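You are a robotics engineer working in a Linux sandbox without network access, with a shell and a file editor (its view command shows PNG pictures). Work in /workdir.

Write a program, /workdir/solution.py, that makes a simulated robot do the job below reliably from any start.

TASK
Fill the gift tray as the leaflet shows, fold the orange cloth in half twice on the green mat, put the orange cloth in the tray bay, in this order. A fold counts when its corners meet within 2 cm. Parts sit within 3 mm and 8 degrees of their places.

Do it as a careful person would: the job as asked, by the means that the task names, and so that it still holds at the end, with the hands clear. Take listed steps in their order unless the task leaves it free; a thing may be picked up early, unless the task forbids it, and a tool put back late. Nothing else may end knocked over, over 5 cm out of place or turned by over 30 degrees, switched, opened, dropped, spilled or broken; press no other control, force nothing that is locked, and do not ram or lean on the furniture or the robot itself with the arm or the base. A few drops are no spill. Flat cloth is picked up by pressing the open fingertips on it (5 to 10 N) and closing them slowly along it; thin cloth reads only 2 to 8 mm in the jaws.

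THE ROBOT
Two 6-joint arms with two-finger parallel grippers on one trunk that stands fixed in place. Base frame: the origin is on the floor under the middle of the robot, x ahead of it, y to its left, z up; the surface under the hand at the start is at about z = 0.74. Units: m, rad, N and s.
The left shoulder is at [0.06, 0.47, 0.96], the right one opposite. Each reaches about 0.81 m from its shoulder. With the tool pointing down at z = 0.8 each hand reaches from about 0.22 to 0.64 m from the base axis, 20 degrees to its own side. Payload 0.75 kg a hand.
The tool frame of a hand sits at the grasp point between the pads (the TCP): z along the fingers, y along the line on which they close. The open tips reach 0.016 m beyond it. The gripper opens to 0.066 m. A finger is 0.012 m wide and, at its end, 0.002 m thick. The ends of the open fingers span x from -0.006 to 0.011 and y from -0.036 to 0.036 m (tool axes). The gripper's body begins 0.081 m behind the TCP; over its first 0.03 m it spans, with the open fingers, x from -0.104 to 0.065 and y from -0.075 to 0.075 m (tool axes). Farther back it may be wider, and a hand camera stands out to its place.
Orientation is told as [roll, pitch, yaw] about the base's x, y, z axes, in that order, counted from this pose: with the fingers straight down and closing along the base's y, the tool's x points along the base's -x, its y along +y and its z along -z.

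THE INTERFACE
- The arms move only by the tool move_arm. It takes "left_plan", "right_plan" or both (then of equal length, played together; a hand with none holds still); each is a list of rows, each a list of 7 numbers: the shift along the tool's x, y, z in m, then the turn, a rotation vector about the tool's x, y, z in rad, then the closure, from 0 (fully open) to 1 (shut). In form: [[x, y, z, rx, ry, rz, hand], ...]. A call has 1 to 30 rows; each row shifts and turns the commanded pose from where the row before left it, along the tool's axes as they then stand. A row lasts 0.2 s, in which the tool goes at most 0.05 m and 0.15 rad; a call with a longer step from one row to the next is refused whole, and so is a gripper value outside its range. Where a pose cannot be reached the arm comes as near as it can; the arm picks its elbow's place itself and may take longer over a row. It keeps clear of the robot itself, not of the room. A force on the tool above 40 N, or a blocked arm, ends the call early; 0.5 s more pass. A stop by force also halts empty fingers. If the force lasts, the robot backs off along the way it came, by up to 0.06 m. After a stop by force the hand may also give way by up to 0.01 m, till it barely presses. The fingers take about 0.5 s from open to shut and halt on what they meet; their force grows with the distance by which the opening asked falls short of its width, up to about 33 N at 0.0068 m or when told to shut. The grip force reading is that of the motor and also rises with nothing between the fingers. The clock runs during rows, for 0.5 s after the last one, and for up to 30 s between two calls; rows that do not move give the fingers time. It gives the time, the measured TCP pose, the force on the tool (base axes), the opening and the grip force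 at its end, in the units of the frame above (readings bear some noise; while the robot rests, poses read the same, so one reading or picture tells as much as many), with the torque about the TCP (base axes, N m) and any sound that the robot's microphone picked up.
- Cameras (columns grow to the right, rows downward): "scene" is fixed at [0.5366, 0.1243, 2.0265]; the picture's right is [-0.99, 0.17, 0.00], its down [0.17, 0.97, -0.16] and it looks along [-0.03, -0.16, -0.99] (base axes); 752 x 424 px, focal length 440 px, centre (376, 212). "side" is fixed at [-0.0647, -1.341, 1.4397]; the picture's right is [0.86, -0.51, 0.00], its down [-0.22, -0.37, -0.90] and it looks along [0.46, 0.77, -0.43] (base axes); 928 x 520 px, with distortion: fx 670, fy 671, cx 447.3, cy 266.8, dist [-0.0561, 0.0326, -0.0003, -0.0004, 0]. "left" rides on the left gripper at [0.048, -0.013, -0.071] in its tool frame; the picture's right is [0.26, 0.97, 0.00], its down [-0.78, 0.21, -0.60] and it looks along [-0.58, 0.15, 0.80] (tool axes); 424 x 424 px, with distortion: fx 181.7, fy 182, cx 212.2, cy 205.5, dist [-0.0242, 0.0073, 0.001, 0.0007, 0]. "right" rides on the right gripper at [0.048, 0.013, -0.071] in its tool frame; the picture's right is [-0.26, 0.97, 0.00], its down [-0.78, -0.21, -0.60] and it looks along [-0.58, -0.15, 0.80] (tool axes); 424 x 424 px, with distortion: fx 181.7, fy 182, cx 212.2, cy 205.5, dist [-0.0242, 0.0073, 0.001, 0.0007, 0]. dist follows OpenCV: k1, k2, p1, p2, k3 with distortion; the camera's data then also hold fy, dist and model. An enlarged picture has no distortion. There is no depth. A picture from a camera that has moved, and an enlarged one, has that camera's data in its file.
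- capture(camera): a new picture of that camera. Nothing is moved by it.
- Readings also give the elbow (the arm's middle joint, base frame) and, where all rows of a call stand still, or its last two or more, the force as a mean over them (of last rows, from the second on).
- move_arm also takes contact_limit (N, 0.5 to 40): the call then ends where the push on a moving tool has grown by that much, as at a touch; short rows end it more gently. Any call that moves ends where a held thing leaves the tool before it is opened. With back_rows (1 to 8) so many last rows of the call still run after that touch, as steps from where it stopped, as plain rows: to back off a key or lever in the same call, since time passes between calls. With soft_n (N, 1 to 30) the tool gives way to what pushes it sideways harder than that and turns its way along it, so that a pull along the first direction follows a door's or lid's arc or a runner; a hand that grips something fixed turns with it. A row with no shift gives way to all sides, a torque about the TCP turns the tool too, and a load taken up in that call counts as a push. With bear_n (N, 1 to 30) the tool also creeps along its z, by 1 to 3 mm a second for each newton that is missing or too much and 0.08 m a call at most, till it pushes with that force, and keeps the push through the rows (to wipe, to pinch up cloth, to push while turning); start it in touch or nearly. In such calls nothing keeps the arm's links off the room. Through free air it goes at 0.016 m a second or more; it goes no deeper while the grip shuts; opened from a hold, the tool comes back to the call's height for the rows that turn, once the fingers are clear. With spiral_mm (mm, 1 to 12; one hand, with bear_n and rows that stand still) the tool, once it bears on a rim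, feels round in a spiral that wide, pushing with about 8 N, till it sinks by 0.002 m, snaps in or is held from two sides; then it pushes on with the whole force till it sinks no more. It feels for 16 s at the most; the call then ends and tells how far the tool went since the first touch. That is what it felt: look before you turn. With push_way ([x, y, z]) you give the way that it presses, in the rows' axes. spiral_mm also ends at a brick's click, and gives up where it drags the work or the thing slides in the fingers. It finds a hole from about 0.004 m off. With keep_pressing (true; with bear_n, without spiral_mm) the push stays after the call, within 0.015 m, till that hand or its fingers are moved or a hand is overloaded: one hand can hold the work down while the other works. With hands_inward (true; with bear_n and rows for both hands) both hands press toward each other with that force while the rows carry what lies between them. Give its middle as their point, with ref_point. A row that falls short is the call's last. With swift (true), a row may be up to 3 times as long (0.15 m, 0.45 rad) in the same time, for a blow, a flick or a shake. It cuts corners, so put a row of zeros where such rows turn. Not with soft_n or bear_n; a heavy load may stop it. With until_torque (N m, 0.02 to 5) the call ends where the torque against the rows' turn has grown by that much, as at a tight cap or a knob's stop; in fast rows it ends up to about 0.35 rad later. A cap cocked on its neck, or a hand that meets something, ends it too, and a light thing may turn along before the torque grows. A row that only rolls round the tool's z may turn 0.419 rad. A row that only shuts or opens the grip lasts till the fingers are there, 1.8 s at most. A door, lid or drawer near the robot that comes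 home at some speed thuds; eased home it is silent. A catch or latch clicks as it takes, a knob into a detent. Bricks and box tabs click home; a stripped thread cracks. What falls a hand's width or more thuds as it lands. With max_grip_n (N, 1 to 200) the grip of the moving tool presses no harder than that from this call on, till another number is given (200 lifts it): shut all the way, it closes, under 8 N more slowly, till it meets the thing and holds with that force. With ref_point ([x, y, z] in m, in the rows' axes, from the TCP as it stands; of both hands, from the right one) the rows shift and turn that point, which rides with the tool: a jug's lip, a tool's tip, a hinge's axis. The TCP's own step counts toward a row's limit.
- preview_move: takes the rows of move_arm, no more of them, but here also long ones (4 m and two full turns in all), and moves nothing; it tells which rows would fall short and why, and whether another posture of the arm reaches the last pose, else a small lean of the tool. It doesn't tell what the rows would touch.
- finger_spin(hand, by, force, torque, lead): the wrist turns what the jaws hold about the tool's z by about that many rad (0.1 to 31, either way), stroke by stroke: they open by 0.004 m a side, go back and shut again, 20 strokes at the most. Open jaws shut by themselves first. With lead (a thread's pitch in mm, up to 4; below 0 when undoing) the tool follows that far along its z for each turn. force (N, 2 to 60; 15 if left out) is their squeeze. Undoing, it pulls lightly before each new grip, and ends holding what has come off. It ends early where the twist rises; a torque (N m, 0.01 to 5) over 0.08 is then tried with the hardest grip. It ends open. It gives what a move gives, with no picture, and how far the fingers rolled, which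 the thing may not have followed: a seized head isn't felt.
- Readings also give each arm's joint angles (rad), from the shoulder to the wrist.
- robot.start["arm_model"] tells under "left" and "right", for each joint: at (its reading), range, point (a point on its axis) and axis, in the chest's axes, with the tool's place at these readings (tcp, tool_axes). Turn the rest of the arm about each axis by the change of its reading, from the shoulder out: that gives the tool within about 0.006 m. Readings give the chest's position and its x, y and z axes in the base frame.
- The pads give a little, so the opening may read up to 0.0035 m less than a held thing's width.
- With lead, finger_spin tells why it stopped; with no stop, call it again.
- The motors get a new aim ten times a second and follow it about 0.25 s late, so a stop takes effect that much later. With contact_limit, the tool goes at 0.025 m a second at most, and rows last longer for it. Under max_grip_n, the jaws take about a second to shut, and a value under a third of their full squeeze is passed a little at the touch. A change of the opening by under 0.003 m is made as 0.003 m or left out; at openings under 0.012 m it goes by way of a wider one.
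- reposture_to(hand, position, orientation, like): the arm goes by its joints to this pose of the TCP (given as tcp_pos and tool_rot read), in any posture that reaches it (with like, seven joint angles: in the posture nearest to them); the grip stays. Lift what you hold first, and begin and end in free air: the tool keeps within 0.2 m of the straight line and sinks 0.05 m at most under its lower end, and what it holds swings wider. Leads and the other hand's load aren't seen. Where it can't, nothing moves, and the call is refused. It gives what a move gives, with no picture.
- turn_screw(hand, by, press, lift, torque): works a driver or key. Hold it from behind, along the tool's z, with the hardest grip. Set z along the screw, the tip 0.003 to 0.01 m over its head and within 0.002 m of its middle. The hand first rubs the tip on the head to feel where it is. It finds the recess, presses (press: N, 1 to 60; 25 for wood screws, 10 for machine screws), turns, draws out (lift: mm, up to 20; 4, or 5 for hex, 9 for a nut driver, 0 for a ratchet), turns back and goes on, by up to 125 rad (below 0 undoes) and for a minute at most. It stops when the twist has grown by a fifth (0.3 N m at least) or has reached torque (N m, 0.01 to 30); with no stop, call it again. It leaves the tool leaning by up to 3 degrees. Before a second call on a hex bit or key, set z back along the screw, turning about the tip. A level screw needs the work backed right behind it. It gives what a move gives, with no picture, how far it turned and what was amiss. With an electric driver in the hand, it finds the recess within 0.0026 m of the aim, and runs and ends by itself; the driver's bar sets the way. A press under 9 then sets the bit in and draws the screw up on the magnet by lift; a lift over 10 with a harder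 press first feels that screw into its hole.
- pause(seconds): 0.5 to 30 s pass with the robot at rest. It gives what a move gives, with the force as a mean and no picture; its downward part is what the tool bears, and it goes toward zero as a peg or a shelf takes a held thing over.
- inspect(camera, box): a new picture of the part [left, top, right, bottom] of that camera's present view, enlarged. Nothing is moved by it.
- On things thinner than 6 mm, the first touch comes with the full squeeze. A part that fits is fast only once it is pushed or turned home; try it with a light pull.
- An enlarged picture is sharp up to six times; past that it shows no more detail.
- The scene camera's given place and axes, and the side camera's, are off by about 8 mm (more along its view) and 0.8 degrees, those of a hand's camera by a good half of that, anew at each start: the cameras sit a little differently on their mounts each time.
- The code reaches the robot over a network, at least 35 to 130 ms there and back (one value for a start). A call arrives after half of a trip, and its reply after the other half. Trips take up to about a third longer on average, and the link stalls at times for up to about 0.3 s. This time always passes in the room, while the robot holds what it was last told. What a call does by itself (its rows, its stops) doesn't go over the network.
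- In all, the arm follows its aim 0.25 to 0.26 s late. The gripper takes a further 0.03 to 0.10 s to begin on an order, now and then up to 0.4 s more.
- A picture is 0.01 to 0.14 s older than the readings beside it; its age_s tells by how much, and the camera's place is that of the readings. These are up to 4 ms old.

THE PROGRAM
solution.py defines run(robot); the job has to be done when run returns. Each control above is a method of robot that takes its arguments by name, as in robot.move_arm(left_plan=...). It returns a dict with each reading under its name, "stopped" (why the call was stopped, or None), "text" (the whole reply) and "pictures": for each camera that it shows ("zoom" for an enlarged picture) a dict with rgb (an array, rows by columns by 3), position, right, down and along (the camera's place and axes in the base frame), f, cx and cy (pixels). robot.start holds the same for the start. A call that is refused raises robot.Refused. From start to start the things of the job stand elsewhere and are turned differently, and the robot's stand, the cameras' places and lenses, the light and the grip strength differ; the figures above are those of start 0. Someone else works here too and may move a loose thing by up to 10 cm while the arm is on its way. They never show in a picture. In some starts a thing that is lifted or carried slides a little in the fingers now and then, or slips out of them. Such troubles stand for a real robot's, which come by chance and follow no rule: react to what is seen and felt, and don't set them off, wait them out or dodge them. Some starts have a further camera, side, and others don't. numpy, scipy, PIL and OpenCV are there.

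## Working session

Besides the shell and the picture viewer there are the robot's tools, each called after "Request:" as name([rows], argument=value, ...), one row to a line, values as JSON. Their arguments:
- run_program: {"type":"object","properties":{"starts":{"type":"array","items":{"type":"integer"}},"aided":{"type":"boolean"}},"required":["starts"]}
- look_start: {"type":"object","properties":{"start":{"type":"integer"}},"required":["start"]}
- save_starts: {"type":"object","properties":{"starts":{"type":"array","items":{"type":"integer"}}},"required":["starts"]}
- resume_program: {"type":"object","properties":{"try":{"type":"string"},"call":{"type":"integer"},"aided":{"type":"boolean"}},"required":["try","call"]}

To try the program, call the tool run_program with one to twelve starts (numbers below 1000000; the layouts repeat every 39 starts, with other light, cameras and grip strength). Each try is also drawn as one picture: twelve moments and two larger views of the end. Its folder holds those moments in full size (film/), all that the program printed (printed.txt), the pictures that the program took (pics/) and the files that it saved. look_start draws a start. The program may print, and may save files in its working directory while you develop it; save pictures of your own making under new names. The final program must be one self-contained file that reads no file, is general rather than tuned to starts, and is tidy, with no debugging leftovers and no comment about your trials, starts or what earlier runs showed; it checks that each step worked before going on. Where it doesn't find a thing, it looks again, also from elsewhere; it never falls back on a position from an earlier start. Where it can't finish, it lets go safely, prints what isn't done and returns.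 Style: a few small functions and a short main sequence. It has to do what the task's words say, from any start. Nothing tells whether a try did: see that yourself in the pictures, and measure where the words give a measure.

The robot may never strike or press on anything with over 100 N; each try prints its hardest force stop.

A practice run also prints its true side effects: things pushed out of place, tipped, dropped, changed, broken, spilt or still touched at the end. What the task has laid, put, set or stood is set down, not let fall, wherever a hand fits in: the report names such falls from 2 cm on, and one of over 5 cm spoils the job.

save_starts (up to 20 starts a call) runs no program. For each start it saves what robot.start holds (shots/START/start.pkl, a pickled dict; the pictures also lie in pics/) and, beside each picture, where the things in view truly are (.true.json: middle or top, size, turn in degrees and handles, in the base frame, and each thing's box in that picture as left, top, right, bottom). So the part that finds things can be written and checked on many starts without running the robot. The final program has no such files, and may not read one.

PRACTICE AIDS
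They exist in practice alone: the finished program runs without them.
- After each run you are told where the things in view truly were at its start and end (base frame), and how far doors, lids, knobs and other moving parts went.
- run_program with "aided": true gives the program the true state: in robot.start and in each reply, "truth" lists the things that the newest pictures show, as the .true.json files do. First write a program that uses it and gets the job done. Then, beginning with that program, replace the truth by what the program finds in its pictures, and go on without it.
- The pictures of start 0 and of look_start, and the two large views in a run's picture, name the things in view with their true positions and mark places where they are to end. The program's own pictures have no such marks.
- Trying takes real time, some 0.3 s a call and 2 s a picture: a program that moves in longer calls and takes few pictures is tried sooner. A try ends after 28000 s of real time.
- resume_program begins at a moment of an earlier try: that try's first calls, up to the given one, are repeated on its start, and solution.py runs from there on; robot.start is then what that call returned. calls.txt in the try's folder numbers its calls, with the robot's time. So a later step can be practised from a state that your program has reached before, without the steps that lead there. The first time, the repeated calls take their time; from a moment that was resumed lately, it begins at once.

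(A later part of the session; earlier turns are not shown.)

```bash
cd /workdir && ls && cat mk.sh && wc -l src/*.py *.py && cat src/a_geom.py
```

```text
__pycache__
an1.py
an2.py
an3.py
base.py
dev.py
fit1.py
fit2.py
last.py
mk.sh
pics
runs
sh.py
shots
solution.py
src
start0
tmp
tools_sheet.py
x1.py
x2.py
x2r.py
x3r.py
x4r.py
x5r.py
x6r.py
x7r.py
xbase.py
#!/bin/bash
cat src/a_geom.py src/b_arm.py xbase.py "$@" > solution.py && python3 -m py_compile solution.py
  397 src/a_geom.py
  175 src/b_arm.py
   43 an1.py
   32 an2.py
   39 an3.py
   59 base.py
   26 dev.py
   62 fit1.py
   50 fit2.py
    8 last.py
   13 sh.py
  667 solution.py
   18 tools_sheet.py
   29 x1.py
   45 x2.py
    4 x2r.py
   27 x3r.py
   15 x4r.py
    4 x5r.py
   38 x6r.py
   12 x7r.py
   38 xbase.py
 1801 total
import cv2
import numpy as np
from scipy.ndimage import gaussian_filter, map_coordinates
from scipy.spatial.transform import Rotation

TABLE = 0.74
UP = np.array([0.0, 0.0, 1.0])
MM = 0.001
DEG = np.pi / 180

# Half length, half width, wall, rim height and floor height of the tray.
TRAY_X, TRAY_Y, WALL, RIM, FLOOR = 0.153, 0.122, 0.006, 0.024, 0.005
BAY_X, BLOCK_X, WELL_X, WELL_FLOOR = -0.031, 0.085, 0.116, 0.012
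# The leaflet's row of wells from left to right: (y on the tray, radius).
WELLS = {"stand": (0.094, 0.0147), "blue jar": (0.053, 0.0197), "bell": (0.0023, 0.0227),
         "green jar": (-0.046, 0.0197), "candlestick": (-0.092, 0.0177)}

# Profiles of the turned parts as (radius, height) in mm.
JAR = [(16.2, 0), (18, 1.8), (18, 32), (16.5, 37.5), (12, 42), (2.6, 44.5), (4.3, 47), (1.7, 51)]
PROFILES = {
    "stand": [(11.2, 0), (13, 2), (13, 30), (11.3, 34)],
    "blue jar": JAR,
    "green jar": JAR,
    "bell": [(20, 0), (21, 1), (21, 2.5), (19, 6.5), (17.3, 14), (14.5, 29), (12, 34), (5.6, 38.5),
             (6.7, 50), (6.7, 74), (4, 79)],
    "candlestick": [(15, 0), (16, 1), (16, 3.5), (5.6, 9), (5.6, 22), (13, 27), (13, 43), (14, 45), (14, 46)],
    "candle": [(9, 0), (10, 1), (10, 45.5), (1.5, 51)],
    "stick": [(5, 0), (6, 1), (6, 30), (3, 36)],
}


# ---------------------------------------------------------------- poses

def pose(position=(0, 0, 0), rotvec=(0, 0, 0)):
    T = np.eye(4)
    T[:3, :3] = cv2.Rodrigues(np.array(rotvec, float))[0]
    T[:3, 3] = position
    return T


def nudge(v):
    """The pose of a six-vector: a shift and a rotation vector."""
    return pose(v[:3], v[3:])


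def six(T):
    return np.r_[T[:3, 3], Rotation.from_matrix(T[:3, :3]).as_rotvec()]


def inv(T):
    out = np.eye(4)
    out[:3, :3] = T[:3, :3].T
    out[:3, 3] = -T[:3, 3] @ T[:3, :3]
    return out


def carry(T, points):
    return np.asarray(points) @ T[:3, :3].T + T[:3, 3]


def unit(v):
    return v / np.maximum(np.linalg.norm(v, axis=-1, keepdims=True), 1e-12)


def tool_pose(position, yaw=0.0, tilt=0.0, roll=0.0):
    """Fingers down, the camera's side facing away from yaw, the tips leaning toward yaw by tilt."""
    T = np.eye(4)
    T[:3, :3] = Rotation.from_euler("xyz", [roll, -tilt, yaw]).as_matrix() @ np.diag([-1.0, 1, -1])
    T[:3, 3] = position
    return T


def circle(radius, z, n=48):
    a = np.linspace(0, 2 * np.pi, n + 1)
    return np.c_[radius * np.cos(a), radius * np.sin(a), np.full(n + 1, z)]


# ---------------------------------------------------------------- pictures

class View:
    """One picture with its lens; stated is the camera's pose as the robot tells it."""

    def __init__(self, picture):
        self.rgb = np.asarray(picture["rgb"])
        self.size = np.array(self.rgb.shape[1::-1])
        self.focal = np.array([picture["f"], picture.get("fy", picture["f"])])
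        self.centre = np.array([picture["cx"], picture["cy"]])
        self.dist = np.array(picture.get("dist", np.zeros(5)), float)
        self.stated = pose(picture["position"])
        axes = np.column_stack([picture[k] for k in ("right", "down", "along")])
        self.stated[:3, :3] = Rotation.from_matrix(axes).as_matrix()
        self.smooth = cv2.GaussianBlur(self.rgb.astype(np.float32), (0, 0), 0.7)

    def project(self, points):
        """Pixels of points in the camera's frame."""
        xy = np.clip(points[..., :2] / np.maximum(points[..., 2:], 1e-3), -3, 3)
        x, y = xy[..., 0], xy[..., 1]
        k1, k2, p1, p2, k3 = self.dist
        r = x * x + y * y
        bent = xy * (1 + r * (k1 + r * (k2 + r * k3)))[..., None]
        bent += np.stack([2 * p1 * x * y + p2 * (r + 2 * x * x), p1 * (r + 2 * y * y) + 2 * p2 * x * y], -1)
        return self.centre + self.focal * bent

    def shows(self, pixels, margin=2):
        return ((pixels > margin) & (pixels < self.size - margin)).all(-1)

    def colours(self, pixels):
        at = [pixels[..., 1] - 0.5, pixels[..., 0] - 0.5]
        return np.stack([map_coordinates(self.smooth[..., c], at, order=1, mode="nearest") for c in range(3)], -1)

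    def edge_profiles(self, pixels, normals, contrast, offsets):
        """Along each normal: how surely the wanted kind of edge is there (0 to 1), and how steep it is."""
        line = pixels[:, None] + offsets[None, :, None] * normals[:, None]
        inner, outer = self.colours(line - normals[:, None]), self.colours(line + normals[:, None])
        change = np.log(inner + 12) - np.log(outer + 12)
        light = change.mean(-1)
        any_hue = np.sqrt(((change - light[..., None]) ** 2).sum(-1) * 2 + 0.05 * light ** 2)
        strength = np.where(contrast.any(1)[:, None], (change * contrast[:, None]).sum(-1), any_hue)
        sure = np.clip((strength - 0.05) / 0.17, 0, 1) * self.shows(line)
        return sure, np.linalg.norm(inner - outer, axis=-1)


# ---------------------------------------------------------------- models of what is seen

# How the log colour falls across an edge, from its left to its right as seen from outside the body.
ANY, WARM, PALE, DARK, HOLLOW = (0, 0, 0), (1, -1, 0), (-1, 1, 0), (-0.3, -0.3, -0.3), (-1.6, 0, 0)


def chain(points, contrast):
    """Rows (start, end, contrast) for the edges along a line of points."""
    points = np.asarray(points, float)
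    return np.c_[points[:-1], points[1:], np.tile(contrast, (len(points) - 1, 1))]


def ray_points(eye, points, axis, levels):
    """Where the rays from eye through the points cross the levels, and how far along that is."""
    way = points - eye
    t = (levels[None] - eye[axis]) / np.where(abs(way[:, axis]) < 1e-9, 1e-9, way[:, axis])[:, None]
    return eye + t[..., None] * way[:, None], t


class Part:
    """A turned part. It stands on a level or rides in a hand; its numbers are kept under its name."""

    def __init__(self, name):
        self.name, self.keys = name, [name]
        self.radii, self.heights = np.array(PROFILES[name], float).T * MM
        self.radius, self.height = self.radii.max(), self.heights[-1]
        self.levels = np.unique(np.r_[self.heights, np.arange(0, self.height, 0.002)])
        self.hand = None

    def pose(self, state):
        own = nudge(np.r_[state[self.name], 0])
        return own if self.hand is None else self.hand.true(state) @ self.seat @ own

    def edges(self, eye):
        rows = [chain(circle(r, z), ANY) for r, z in zip(self.radii, self.heights)]
        heading, away = np.arctan2(eye[1], eye[0]), max(np.hypot(*eye[:2]), 1e-6)
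        for i, slope in enumerate(np.diff(self.radii) / np.diff(self.heights)):
            grazing = (self.radii[i] + slope * (eye[2] - self.heights[i])) / away
            for a in (heading + np.arccos(grazing) * np.array([-1, 1]) if abs(grazing) < 1 else []):
                r, z = self.radii[i:i + 2], self.heights[i:i + 2]
                rows.append(chain(np.c_[r * np.cos(a), r * np.sin(a), z], ANY))
        rows = np.vstack(rows)
        return rows[~self.hides(eye, (rows[:, :3] + rows[:, 3:6]) / 2, -0.15 * MM, np.inf)]

    def hides(self, eye, points, margin=0.001, reach=1.0):
        at, t = ray_points(eye, points, 2, self.levels)
        inside = np.hypot(at[..., 0], at[..., 1]) < np.interp(self.levels, self.heights, self.radii) + margin
        return (inside & (t > 0) & (t < reach)).any(1)


class Tray:
    keys = ["tray"]

    def pose(self, state):
        x, y, yaw = state["tray"]
        return pose((x, y, TABLE), UP * yaw)

    def edges(self, eye):
        rows = [chain(circle(r, RIM) + (WELL_X, y, 0), HOLLOW) for y, r in WELLS.values()]
        for out in np.array([(1.0, 0, 0), (0, 1, 0), (-1, 0, 0), (0, -1, 0)]):
            along = np.cross(UP, out)
            half, length = abs(out) @ (TRAY_X, TRAY_Y, 0), abs(along) @ (TRAY_X, TRAY_Y, 0)
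            line = np.linspace(-1, 1, 31)[:, None] * along * (length - 0.012)
            outer, inner = line + out * half, line[::-1] + out * (half - WALL)
            outer[:, 2] = RIM if eye @ out < half else 0
            inner[:, 2] = np.where((eye @ out > half - WALL) | (inner[:, 0] > BLOCK_X), RIM, FLOOR)
            rows += [chain(outer, WARM), chain(inner, PALE)]
        rows = np.vstack(rows)
        low = (rows[:, 2] == FLOOR) | (rows[:, 5] == FLOOR)
        crossing = ray_points(eye, rows[:, :3], 2, np.array([RIM]))[0][:, 0]
        in_bay = (abs(crossing[:, :2] - (BAY_X, 0)) < TRAY_Y - WALL).all(1)
        return rows[~low | (in_bay & (rows[:, 2] == rows[:, 5]))]

    def hides(self, eye, points):
        at = ray_points(eye, points, 2, np.array([RIM]))[0][:, 0]
        return (points[:, 2] < RIM + MM) & (abs(at[:, :2]) < (TRAY_X + MM, TRAY_Y + MM)).all(1)


class Oblong:
    """A flat rectangle on the table, with the numbers x, y, yaw and its two half sides."""
    CORNERS = np.array([(-1.0, 1, 0), (-1, -1, 0), (1, -1, 0), (1, 1, 0)])

    def __init__(self, name, contrast, height):
        self.keys, self.height = [name], height
        self.rows = np.vstack([chain(np.linspace(a, b, 40), contrast)
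                               for a, b in zip(self.CORNERS, np.roll(self.CORNERS, -1, 0))])

    def pose(self, state):
        x, y, yaw, a, b = state[self.keys[0]]
        return pose((x, y, TABLE + self.height), UP * yaw) @ np.diag([a, b, 1, 1])

    def edges(self, eye):
        return self.rows


def in_fingers(points, opening, margin):
    """Which points of the tool's frame lie within margin of a finger."""
    x, y, z = points[..., 0], abs(points[..., 1]) - opening / 2, points[..., 2]
    levels = [-0.081, -0.045, -0.028, -0.015, 0.0175]
    return ((z < 0.0175 + margin) & (z > -0.081)
            & (x > np.interp(z, levels, [-0.026, -0.023, -0.017, -0.0125, -0.0015]) - margin)
            & (x < np.interp(z, levels, [0.026, 0.025, 0.019, 0.015, 0.0085]) + margin)
            & (y > np.interp(z, levels, [0.002, 0.005, 0.004, 0.003, 0.0]) - margin)
            & (y < np.interp(z, levels, [0.042, 0.042, 0.031, 0.015, 0.002]) + margin))


class Fingers:
    """The two fingers as the hand's own camera sees them."""
    keys = []
    OUTLINE = np.array([(15.1, 14.6, -15), (8.4, 0.65, 17.7), (-1.4, 0.1, 16.4), (-21.2, 5.5, -40)]) * MM

    def __init__(self, hand):
        self.hand = hand

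    def pose(self, state):
        return self.hand.true(state)

    def edges(self, eye):
        line = self.OUTLINE + (0, self.hand.opening / 2, 0)
        return np.vstack([chain(line, DARK), chain(line[::-1] * (1, -1, 1), DARK)])

    def hides(self, eye, points):
        at, t = ray_points(eye, points, 2, np.arange(-0.064, 0.0185, 0.0015))
        lean = in_fingers(at, self.hand.opening, 0.0012) & (t > 0) & (t < 1)
        return lean.any(1) | (points[:, 2] < eye[2] + 0.01)


# ---------------------------------------------------------------- fitting models to pictures

class Belief(dict):
    """Named groups of numbers with their joint covariance, updated picture by picture."""

    def __init__(self):
        super().__init__()
        self.slots, self.cov = {}, np.zeros((0, 0))

    def reset(self, name, mean, sigma):
        if name not in self.slots:
            self.slots[name] = len(self.cov) + np.arange(len(sigma))
            self.cov = np.pad(self.cov, (0, len(sigma)))
        slot = self.slots[name]
        self[name] = np.zeros(len(slot)) + mean
        self.cov[slot] = self.cov[:, slot] = 0
        self.cov[slot, slot] = np.square(sigma)

    def loosen(self, name, sigma):
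        self.cov[self.slots[name], self.slots[name]] += np.square(sigma)

    def fade(self, name, kept, sigma):
        """Lets numbers drift back toward zero, with sigma as their spread when all is forgotten."""
        slot = self.slots[name]
        self[name] = self[name] * kept
        self.cov[slot] *= kept
        self.cov[:, slot] *= kept
        self.loosen(name, sigma * np.sqrt(1 - kept ** 2))

    def sigma(self, name):
        return np.sqrt(np.diag(self.cov)[self.slots[name]])

    def modes(self, names):
        """Columns by which all numbers move for independent unit errors in the named ones."""
        rows = np.concatenate([self.slots[n] for n in dict.fromkeys(names)])
        root = np.linalg.cholesky(self.cov[np.ix_(rows, rows)] + 1e-14 * np.eye(len(rows)))
        return np.linalg.solve(root, self.cov[rows]).T

    def shifted(self, change):
        return {name: self[name] + change[slot] for name, slot in self.slots.items()}


class Outline:
    """Points along the visible edges of some bodies, and how their pixels move with the modes."""

    def __init__(self, view, camera, bodies, covers, belief, modes, e):
        def placed(e):
            state = belief.shifted(modes @ e)
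            to_camera = inv(camera.pose(state))
            return [to_camera @ b.pose(state) for b in bodies]

        state = belief.shifted(modes @ e)
        here = placed(e)
        others = np.array([placed(e + 1e-3 * step) for step in np.eye(len(e))])
        blocks = [(b, inv(b.pose(state)) @ camera.pose(state)) for b in covers]
        columns = []
        for i, (body, T) in enumerate(zip(bodies, here)):
            points, tangents, contrast = self.sample(view, body.edges(inv(T)[:3, 3]), T)
            seen = view.shows(view.project(carry(T, points)), 4)
            for cover, to_cover in blocks:
                if cover is not body:
                    seen[seen] = ~cover.hides(to_cover[:3, 3], carry(to_cover @ T, points[seen]))
            points, tangents, contrast = points[seen], tangents[seen], contrast[seen]
            pixels = view.project(carry(T, points))
            along = unit(view.project(carry(T, points + 1e-5 * tangents)) - pixels)
            moved = view.project(np.einsum("kij,nj->nki", others[:, i, :3], np.c_[points, np.ones(len(points))]))
            columns.append((pixels, along[:, ::-1] * (-1, 1), contrast, (moved - pixels[:, None]) / 1e-3,
                            np.full(len(points), i)))
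        self.pixels, self.normals, self.contrast, motion, self.owner = map(np.concatenate, zip(*columns))
        self.slopes = np.einsum("nki,ni->nk", motion, self.normals)
        self.counts = np.bincount(self.owner, minlength=len(bodies))

    @staticmethod
    def sample(view, rows, T):
        ends = carry(T, rows[:, :6].reshape(-1, 2, 3))
        pixels = view.project(ends)
        useful = (ends[..., 2] > 0.01).all(1) & view.shows(pixels, -view.size.min() / 2).any(1)
        rows, lengths = rows[useful], np.linalg.norm(pixels[useful, 1] - pixels[useful, 0], axis=1)
        total = np.r_[0, np.cumsum(lengths)]
        at = np.interp(np.arange(1, total[-1], max(2.5, total[-1] / 400)), total, np.arange(len(total)))
        rows, way = rows[at.astype(int)], rows[at.astype(int), 3:6] - rows[at.astype(int), :3]
        return rows[:, :3] + (at % 1)[:, None] * way, unit(way), rows[:, 6:]


def coarse_match(view, outline, e, spread, rng):
    """The best of many random tries round e, drawn ever closer. Gives it and the spread left."""
    reach = int(np.clip(3.5 * np.sqrt((outline.slopes ** 2).sum(1).max()) * spread, 5, 70))
    sure, _ = view.edge_profiles(outline.pixels, outline.normals, outline.contrast, np.arange(-reach, reach + 1.0))
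    weights = 1 / np.sqrt(outline.counts[outline.owner] + 30)
    sure = np.pad(sure * weights[:, None], ((0, 0), (1, 1)))
    best, root = np.zeros(len(e)), np.eye(len(e)) * spread
    for _ in range(6):
        tries = best + rng.standard_normal((1200, len(e))) @ root
        blur = max(0.3 * np.sqrt(((outline.slopes @ root.T) ** 2).sum(1).mean()), 0.7)
        soft = gaussian_filter(sure, (0, blur), mode="constant") * np.sqrt(1 + (blur / 1.2) ** 2)
        columns = np.clip(np.rint(tries @ outline.slopes.T).astype(int) + reach + 1, 0, 2 * reach + 2)
        score = 3 * np.minimum(soft, weights[:, None])[np.arange(len(sure)), columns].sum(1)
        elite = tries[np.argsort(score - 0.5 * ((e + tries) ** 2).sum(1))[-60:]]
        best = elite.mean(0)
        root = np.linalg.cholesky(np.cov(elite.T) + 0.15 * root.T @ root).T
    return e + best


def fine_match(view, outline, e, reach):
    """One robust step toward the nearest edges. Gives e, its information, and which points lie on edges."""
    offsets = np.arange(-reach - 0.5, reach + 0.6, 0.5)
    sure, steep = view.edge_profiles(outline.pixels, outline.normals, outline.contrast, offsets)
    peak = np.zeros(steep.shape, bool)
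    peak[:, 1:-1] = (steep[:, 1:-1] >= steep[:, :-2]) & (steep[:, 1:-1] > steep[:, 2:])
    merit = peak * sure * steep ** 0.5 * np.exp(-0.5 * (offsets / reach) ** 2)
    rows, k = np.arange(len(merit)), merit.argmax(1).clip(1, len(offsets) - 2)
    a, b, c = steep[rows, k - 1], steep[rows, k], steep[rows, k + 1]
    found = offsets[k] + 0.25 * np.clip((a - c) / np.minimum(a - 2 * b + c, -1e-6), -1, 1)
    trust = (merit[rows, k] > 0) * sure[rows, k] / (0.6 ** 2 * (1 + outline.counts[outline.owner] / 25))
    step = np.zeros(len(e))
    for scale in np.geomspace(reach, max(0.6, reach / 4), 5):
        weighted = outline.slopes.T * trust / (1 + ((found - outline.slopes @ step) / scale) ** 2)
        information = np.eye(len(e)) + weighted @ outline.slopes
        step = np.linalg.solve(information, weighted @ found - e)
    return e + step, information, (trust > 0) & (sure[rows, k] > 0.3) & (abs(found - outline.slopes @ step) < 1.5)


class Fit:
    """Matches bodies to a view. support tells the share of each outline that lies on edges; keep() adopts it."""

    def __init__(self, belief, view, camera, bodies, covers=()):
        self.belief, self.modes = belief, belief.modes(camera.keys + [k for b in bodies for k in b.keys])
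        self.e, self.information = np.zeros(self.modes.shape[1]), np.eye(self.modes.shape[1])
        self.support, self.counts = dict.fromkeys(bodies, 0.0), dict.fromkeys(bodies, 0)
        rng = np.random.default_rng(0)
        for spread, reach in ((1.2, 0), (0.4, 0), (0, 5), (0, 3), (0, 2)):
            self.outline = outline = Outline(view, camera, bodies, covers, belief, self.modes, self.e)
            if len(outline.pixels) < 8:
                return
            if reach:
                self.e, self.information, self.on_edge = fine_match(view, outline, self.e, reach)
            elif np.sqrt((outline.slopes ** 2).sum(1).mean()) * spread > 1.5:
                self.e = coarse_match(view, outline, self.e, spread, rng)
        hits = np.bincount(outline.owner, self.on_edge, len(bodies))
        self.support = dict(zip(bodies, hits / np.maximum(outline.counts, 1)))
        self.counts = dict(zip(bodies, outline.counts))

    def state(self):
        return self.belief.shifted(self.modes @ self.e)

    def keep(self):
        self.belief.update(self.state())
        self.belief.cov -= self.modes @ (np.eye(len(self.e)) - np.linalg.inv(self.information)) @ self.modes.T
```

```bash
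cd /workdir && cat src/b_arm.py xbase.py x2.py
```

```text
# ---------------------------------------------------------------- arms

JOINTS = [0, 1, 3, 4, 5, 6]
# Half the way by which each joint's command can move before friction lets the joint follow.
PLAY = np.array([0.15, 0.62, 0.42, 0.28, 0.3, 0.22]) * DEG
SAG = np.array([0.0007] * 3 + [0.2 * DEG] * 3)
JAWS, TIPS, REACH = 0.066, 0.017, 0.597


def between(start, goal, step=0.03, turn=0.1, count=1):
    """Poses along the straight way from start to goal."""
    change = six(inv(start) @ goal)
    count = int(max(count, np.ceil(np.linalg.norm(change[:3]) / step), np.ceil(np.linalg.norm(change[3:]) / turn)))
    return [start @ nudge(change * (i + 1) / count) for i in range(count)]


def shifted(T, by):
    return pose(by) @ T


class Arm:
    """One arm with its hand and camera. Goals are true poses; the belief holds how the readings err."""

    def __init__(self, robot, belief, side):
        self.robot, self.belief, self.side = robot, belief, side
        model, chest = robot.start["arm_model"][side], np.array(robot.start["chest position"])
        self.rest, self.limits = np.array(model["at"])[JOINTS], np.array(model["range"])[JOINTS]
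        self.pivots, self.axes = np.array(model["point"])[JOINTS] + chest, unit(np.array(model["axis"])[JOINTS])
        self.home = pose(model["tcp"] + chest, Rotation.from_matrix(np.transpose(model["tool_axes"])).as_rotvec())
        self.shoulder = self.pivots[1]
        self.keys = [f"{side} {what}" for what in ("joints", "tool", "sag", "mount")]
        belief.reset(self.keys[0], 0, np.array([1, 1, 1, 2.5, 2.5, 2.5]) * DEG)
        belief.reset(self.keys[1], 0, [0.002] * 3 + [0.4 * DEG] * 3)
        belief.reset(self.keys[2], 0, SAG)
        belief.reset(self.keys[3], 0, [0.005] * 3 + [0.4 * DEG] * 3)
        self.q, self.slack, self.closure = self.rest, np.zeros(6), 0.0
        self.read(robot.start)
        self.aim = self.q
        self.mount = inv(self.forward(self.q)[0]) @ View(robot.start["pictures"][side]).stated

    def forward(self, q):
        """The tool's pose and Jacobian at these joint angles."""
        T, pivots, axes = np.eye(4), [], []
        for pivot, axis, angle in zip(self.pivots, self.axes, q - self.rest):
            pivots.append(carry(T, pivot))
            axes.append(T[:3, :3] @ axis)
            turn = pose(rotvec=axis * angle)
            turn[:3, 3] = pivot - turn[:3, :3] @ pivot
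            T = T @ turn
        T = T @ self.home
        return T, np.hstack([np.cross(axes, T[:3, 3] - pivots), axes]).T

    def solve(self, goal, q):
        for _ in range(25):
            T, J = self.forward(q)
            miss = np.r_[goal[:3, 3] - T[:3, 3], cv2.Rodrigues(goal[:3, :3] @ T[:3, :3].T)[0].ravel()]
            if abs(miss).max() < 1e-5:
                break
            step = np.linalg.solve(J.T @ J + 1e-6 * np.eye(6), J.T @ miss)
            q = np.clip(q + step / max(1, abs(step).max() / 0.4), *self.limits.T)
        return q

    def wrist(self, T):
        return carry(T @ inv(self.home), self.pivots[4])

    def stretch(self, T):
        """How far the wrist is from the shoulder with the tool at T."""
        return np.linalg.norm(self.wrist(T) - self.shoulder)

    def true(self, state=None):
        joints, tool, sag, _ = ((state or self.belief)[k] for k in self.keys)
        return self.forward(self.q + joints)[0] @ nudge(tool + sag)

    def pose(self, state):
        """Where the hand's camera truly is."""
        return self.true(state) @ self.mount @ nudge(state[self.keys[3]])

    def read(self, reply):
        roll, pitch, yaw = reply[f"{self.side}_tool_rot"]
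        self.arrive(tool_pose(reply[f"{self.side}_tcp_pos"], yaw, -pitch, roll),
                    np.array(reply[f"{self.side}_joint angles"])[JOINTS])
        self.opening = reply[f"{self.side}_grip_width"]
        self.force = np.array(reply[f"{self.side}_contact_force"])

    def arrive(self, reading, near):
        before, self.q = self.q, self.solve(reading, near)
        self.belief.fade(self.keys[2], np.exp(-np.linalg.norm(self.q - before) / 0.7), SAG)
        return self.q - before

    def look(self, box=None):
        if box is None:
            view = View(self.robot.capture(camera=self.side)["pictures"][self.side])
        else:
            view = View(self.robot.inspect(camera=self.side, box=[int(v) for v in box])["pictures"]["zoom"])
        self.arrive(view.stated @ inv(self.mount), self.q)
        return view

    def rows(self, path, closures):
        """Rows that lead the true tool along the path, each joint's command ahead by its play."""
        joints, tool, sag, _ = (self.belief[k] for k in self.keys)
        q, aim, rows = self.q, self.forward(self.aim)[0], []
        bias = self.aim - self.q - self.slack
        for goal, closure in zip(path, np.broadcast_to(closures, len(path))):
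            goal = goal @ inv(nudge(tool + sag))
            goal = shifted(goal, -max(self.stretch(goal) - REACH, 0) * unit(self.wrist(goal) - self.shoulder))
            before, q = q, self.solve(goal, q + joints) - joints
            self.slack = np.clip(self.slack + 6 * (q - before), -PLAY, PLAY)
            self.aim = q + bias + self.slack
            row = six(inv(aim) @ self.forward(self.aim)[0])
            row /= max(1, np.linalg.norm(row[:3]) / 0.049, np.linalg.norm(row[3:]) / 0.148)
            aim = aim @ nudge(row)
            rows.append([*map(float, row), float(closure)])
        self.aim, self.closure = self.solve(aim, self.aim), rows[-1][6]
        return rows

    def still(self, closures):
        """Rows that only work the jaws."""
        self.closure = float(closures[-1])
        return [[0.0] * 6 + [float(c)] for c in closures]

    def play(self, rows, **options):
        return play({self: rows}, **options)

    def go(self, goal, closure=None, step=0.03, **options):
        path = between(self.true(), goal, step)
        return self.play(self.rows(path, self.closure if closure is None else closure), **options)

    def settle(self, goal, within=0.0005, tries=5):
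        """Small steps till the tool rests at the goal."""
        for _ in range(tries):
            miss = six(inv(goal) @ self.true())
            if np.linalg.norm(miss[:3]) < within and np.linalg.norm(miss[3:]) < 0.4 * DEG:
                break
            self.go(goal)


def play(plans, **options):
    """Plays the rows of one or both arms. Gives why they were stopped, if they were."""
    arms = list(plans)
    for first in range(0, len(plans[arms[0]]), 30):
        reply = arms[0].robot.move_arm(**{f"{a.side}_plan": plans[a][first:first + 30] for a in arms}, **options)
        for arm in arms:
            arm.read(reply)
            arm.reply = reply
            if reply["stopped"] or "bear_n" in options:
                arm.aim, arm.slack = arm.q, np.zeros(6)
        if reply["stopped"]:
            break
    return reply["stopped"]


class Overhead:
    """The fixed camera above the table."""
    keys = ["scene"]

    def __init__(self, robot, belief):
        self.robot, self.first = robot, View(robot.start["pictures"]["scene"])
        belief.reset("scene", 0, [0.008, 0.008, 0.016] + [0.8 * DEG] * 3)

    def pose(self, state):
        return self.first.stated @ nudge(state["scene"])

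    def look(self, box=None):
        if box is None:
            return View(self.robot.capture(camera="scene")["pictures"]["scene"])
        return View(self.robot.inspect(camera="scene", box=[int(v) for v in box])["pictures"]["zoom"])


def box_round(view, camera, points, margin=4):
    """The part of the camera's view that holds these points."""
    pixels = view.project(carry(inv(camera), points))
    low = np.clip(pixels.min(0) - margin, 0, view.size - 24)
    return np.r_[low, np.clip(pixels.max(0) + margin, low + 24, view.size)]

LAYOUTS=[[0.4, 0.147], [0.484, 0.206], [0.407, 0.073], [0.448, 0.125], [0.451, 0.258], [0.451, 0.092], [0.452, 0.245], [0.491, 0.099], [0.426, 0.134], [0.429, 0.229], [0.398, 0.139], [0.433, 0.137], [0.423, 0.176], [0.431, 0.154], [0.413, 0.159], [0.448, 0.077], [0.434, 0.256], [0.441, 0.24], [0.438, 0.14], [0.402, 0.143], [0.436, 0.045], [0.483, 0.07], [0.458, 0.154], [0.424, 0.258], [0.406, 0.128], [0.396, 0.109], [0.529, 0.063], [0.486, 0.018], [0.423, 0.163], [0.423, 0.166], [0.439, 0.009], [0.408, 0.159], [0.452, 0.218], [0.42, 0.234], [0.406, 0.141], [0.467, 0.124], [0.47, 0.129], [0.453, 0.147], [0.429, 0.117]]

import time,pickle
np.set_printoptions(suppress=True,linewidth=200)
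NAMES={'incense stand':'stand','blue powder jar':'blue jar','brass bell':'bell','green powder jar':'green jar','brass candlestick':'candlestick','white candle':'candle','stubby incense stick':'stick'}
def draw(view,fit,scale=1):
    im=cv2.resize(view.rgb[:,:,::-1],None,fx=scale,fy=scale,interpolation=cv2.INTER_CUBIC)
    ok=getattr(fit,'on_edge',np.zeros(len(fit.outline.pixels),bool))
    for u,o in zip(fit.outline.pixels,ok): cv2.circle(im,tuple(((u*scale-.5)*16).astype(int)),12,(255,255,0) if o else (255,0,255),-1,cv2.LINE_AA,4)
    return im
class X:
    def __init__(s,robot):
        s.robot=robot;s.b=Belief();s.l,s.r=Arm(robot,s.b,'left'),Arm(robot,s.b,'right');s.top=Overhead(robot,s.b)
        s.T=T={t['name']:t for t in robot.start['truth']};s.n=0
        c=T['orange cloth'];s.C=C=np.array(c['own_corners']);s.id=int(np.argmin(np.linalg.norm(np.array(LAYOUTS)-c['centre'][:2],axis=1)))
        u=(C[2]+C[3]-C[0]-C[1])/2;v=(C[0]+C[3]-C[1]-C[2])/2
        s.b.reset('cloth',[*C.mean(0)[:2],np.arctan2(u[1],u[0]),np.linalg.norm(u)/2,np.linalg.norm(v)/2],[.0005,.0005,.002,.001,.001])
        s.b.reset('mat',[*T['green mat']['top'][:2],0,.34,.54],[.0005,.0005,.001,.001,.001])
        s.b.reset('tray',[*T['red-lined gift tray']['centre'][:2],0],[.0004,.0004,.001])
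        s.cloth,s.mat,s.tray=Oblong('cloth',WARM,.001),Oblong('mat',PALE,0),Tray()
        for a in(s.l,s.r):
            f=Fingers(a);F=Fit(s.b,View(robot.start['pictures'][a.side]),a,[f]);F.keep()
    def calib(s,a,bodies=None,quiet=False):
        v=a.look();f=Fingers(a);before=a.true()
        F=Fit(s.b,v,a,bodies or [s.cloth,s.mat,s.tray],[f,s.tray]);F.keep();d=six(inv(before)@a.true())
        quiet or print(' calib',a.side,' '.join('%.1f(%d)'%(F.support[x],F.counts[x]) for x in F.support),'moved',(d[:3]*1e3).round(1),(d[3:]/DEG).round(2),'J',(s.b[a.keys[0]]/DEG).round(1))
        s.n+=1;cv2.imwrite('fit%02d.png'%s.n,draw(v,F))
    def truth(s,tag='',side=True):
        r=s.robot.capture(camera='scene');c=[t for t in r['truth'] if t['name']=='orange cloth'][0];s.C=np.array(c['own_corners'])
        tag and print(tag,' '.join('%d,%d,%d'%tuple(p) for p in ((s.C-[0,0,.74])*1000).round()),'top %d'%((c['top_z']-.74)*1000),'open',c['lies_open'])
        return s.C
    def zoom(s,cam,P,r):
        v=View(s.robot.start['pictures'][cam]);P=np.array(P)
        s.robot.inspect(camera=cam,box=[int(x) for x in box_round(v,v.stated,P+r*np.array([(1,1,0),(1,-1,0),(-1,1,0),(-1,-1,0),(0,0,.7)]))])
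    def show(s,a,tag,goal=None):
        T=a.true();e='' if goal is None else 'miss %s %s'%(((T[:3,3]-goal[:3,3])*1e3).round(1),(six(inv(goal)@T)[3:]/DEG).round(1))
        print(tag,a.side[0],'t=%.0f'%a.reply['time_s'],e or T[:3,3].round(3),'Fz',a.force[2],'w',a.opening,a.reply[a.side+'_gripper_force'],(a.reply['stopped'] or '')[:70])
def together(paths,closure=None,**kw):
    return play({a:a.rows(p,a.closure if closure is None else closure) for a,p in paths.items()},**kw)
def both_go(goals,closure=None,step=.03,**kw):
    n=max(len(between(a.true(),g,step)) for a,g in goals.items())
    return together({a:between(a.true(),g,step,count=n) for a,g in goals.items()},closure,**kw)
TIP=pose((.0035,0,TIPS))
def tip_pose(p,yaw,tilt=0,roll=0):
    return tool_pose(p,yaw,tilt,roll)@inv(TIP)
def tip(a): return (a.true()@TIP)[:3,3]
def leaned(a,p,yaw,least=0,roll=0):
    for t in np.arange(least,45*DEG,DEG):
        T=tip_pose(p,yaw,t,roll)
        if a.stretch(T)<.58: break
    return T
def pinch(x,G,opening=.066,f=7,n=12,cal=True,dwell=3):
    g0=1-opening/JAWS
    both_go({a:shifted(g,UP*.06) for a,g in G.items()},g0)
    for a in G: cal and x.calib(a,quiet=True)
    both_go({a:shifted(g,UP*.012) for a,g in G.items()},step=.015)
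    both_go({a:shifted(g,UP*.002) for a,g in G.items()},step=.004)
    play({a:a.still([g0]*4+[*np.repeat(g0+np.arange(1,7)*.05,dwell)]) for a in G},bear_n=f)
    play({a:a.still([*np.linspace(g0+.3,1,n)[1:],1]) for a in G},bear_n=f)
    for a in G: x.show(a,'shut',G[a])
def park(x): both_go({x.l:tool_pose([.25,.45,1.0],-30*DEG),x.r:tool_pose([.25,-.45,1.0],30*DEG)},step=.04)
def prep(x):
    c=x.C.mean(0)
    both_go({x.l:tool_pose(c+[-.1,.17,.2],-30*DEG),x.r:tool_pose([.33,-.3,.95],10*DEG)});x.calib(x.l,quiet=True);x.calib(x.r,quiet=True)
def fold1(x,f=6,opening=.066,inset=.028,ymid=.03,xe=.46,way=-1,roll=15*DEG):
    l,r=x.l,x.r;C=x.truth('start');u=unit(C[2]-C[1]);v=np.cross(UP,u);yaw=np.arctan2(u[1],u[0]);sg={l:1,r:-1}
    G={l:leaned(l,(C[0]+C[3])/2-v*inset,yaw-90*DEG,5*DEG),r:leaned(r,(C[1]+C[2])/2+v*inset,yaw+90*DEG,5*DEG)}
    pinch(x,G,opening,f);x.truth('shut');r.look([106,106,318,318]);l.look([106,106,318,318])
    if min(l.opening,r.opening)<.0005: return False
    both_go({a:shifted(a.true(),UP*.08) for a in G},step=.02)
    half=.17-inset-.002
    def at(a,px,h,ro=0): return leaned(a,[px,ymid+sg[a]*half,TABLE+h],-sg[a]*90*DEG,10*DEG,-ro*sg[a])
    both_go({a:at(a,xe-way*.02,.17) for a in G},step=.02);x.truth('hung');x.zoom('side',[xe,ymid,.78],.17)
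    both_go({a:at(a,xe+way*.075,.075,way*roll/2) for a in G},step=.015);x.zoom('side',[xe,ymid,.74],.17)
    both_go({a:at(a,xe+way*.155,.008,way*roll) for a in G},step=.015);x.zoom('side',[xe-.08,ymid,.74],.17)
    for a in G: x.show(a,'laid',at(a,xe+way*.155,.008,way*roll))
    play({a:a.still([.85,.7]) for a in G})
    both_go({a:at(a,xe+way*.19,.012,way*roll) for a in G},step=.01)
    both_go({a:at(a,xe+way*.18,.1,0) for a in G});park(x)
    C=x.truth('folded');c=[xe+way*.07,ymid,.74];x.zoom('scene',c,.19);x.zoom('side',c,.17)
    print('gaps',((C[0]-C[3])*1e3).round(),((C[1]-C[2])*1e3).round())
    return True
```

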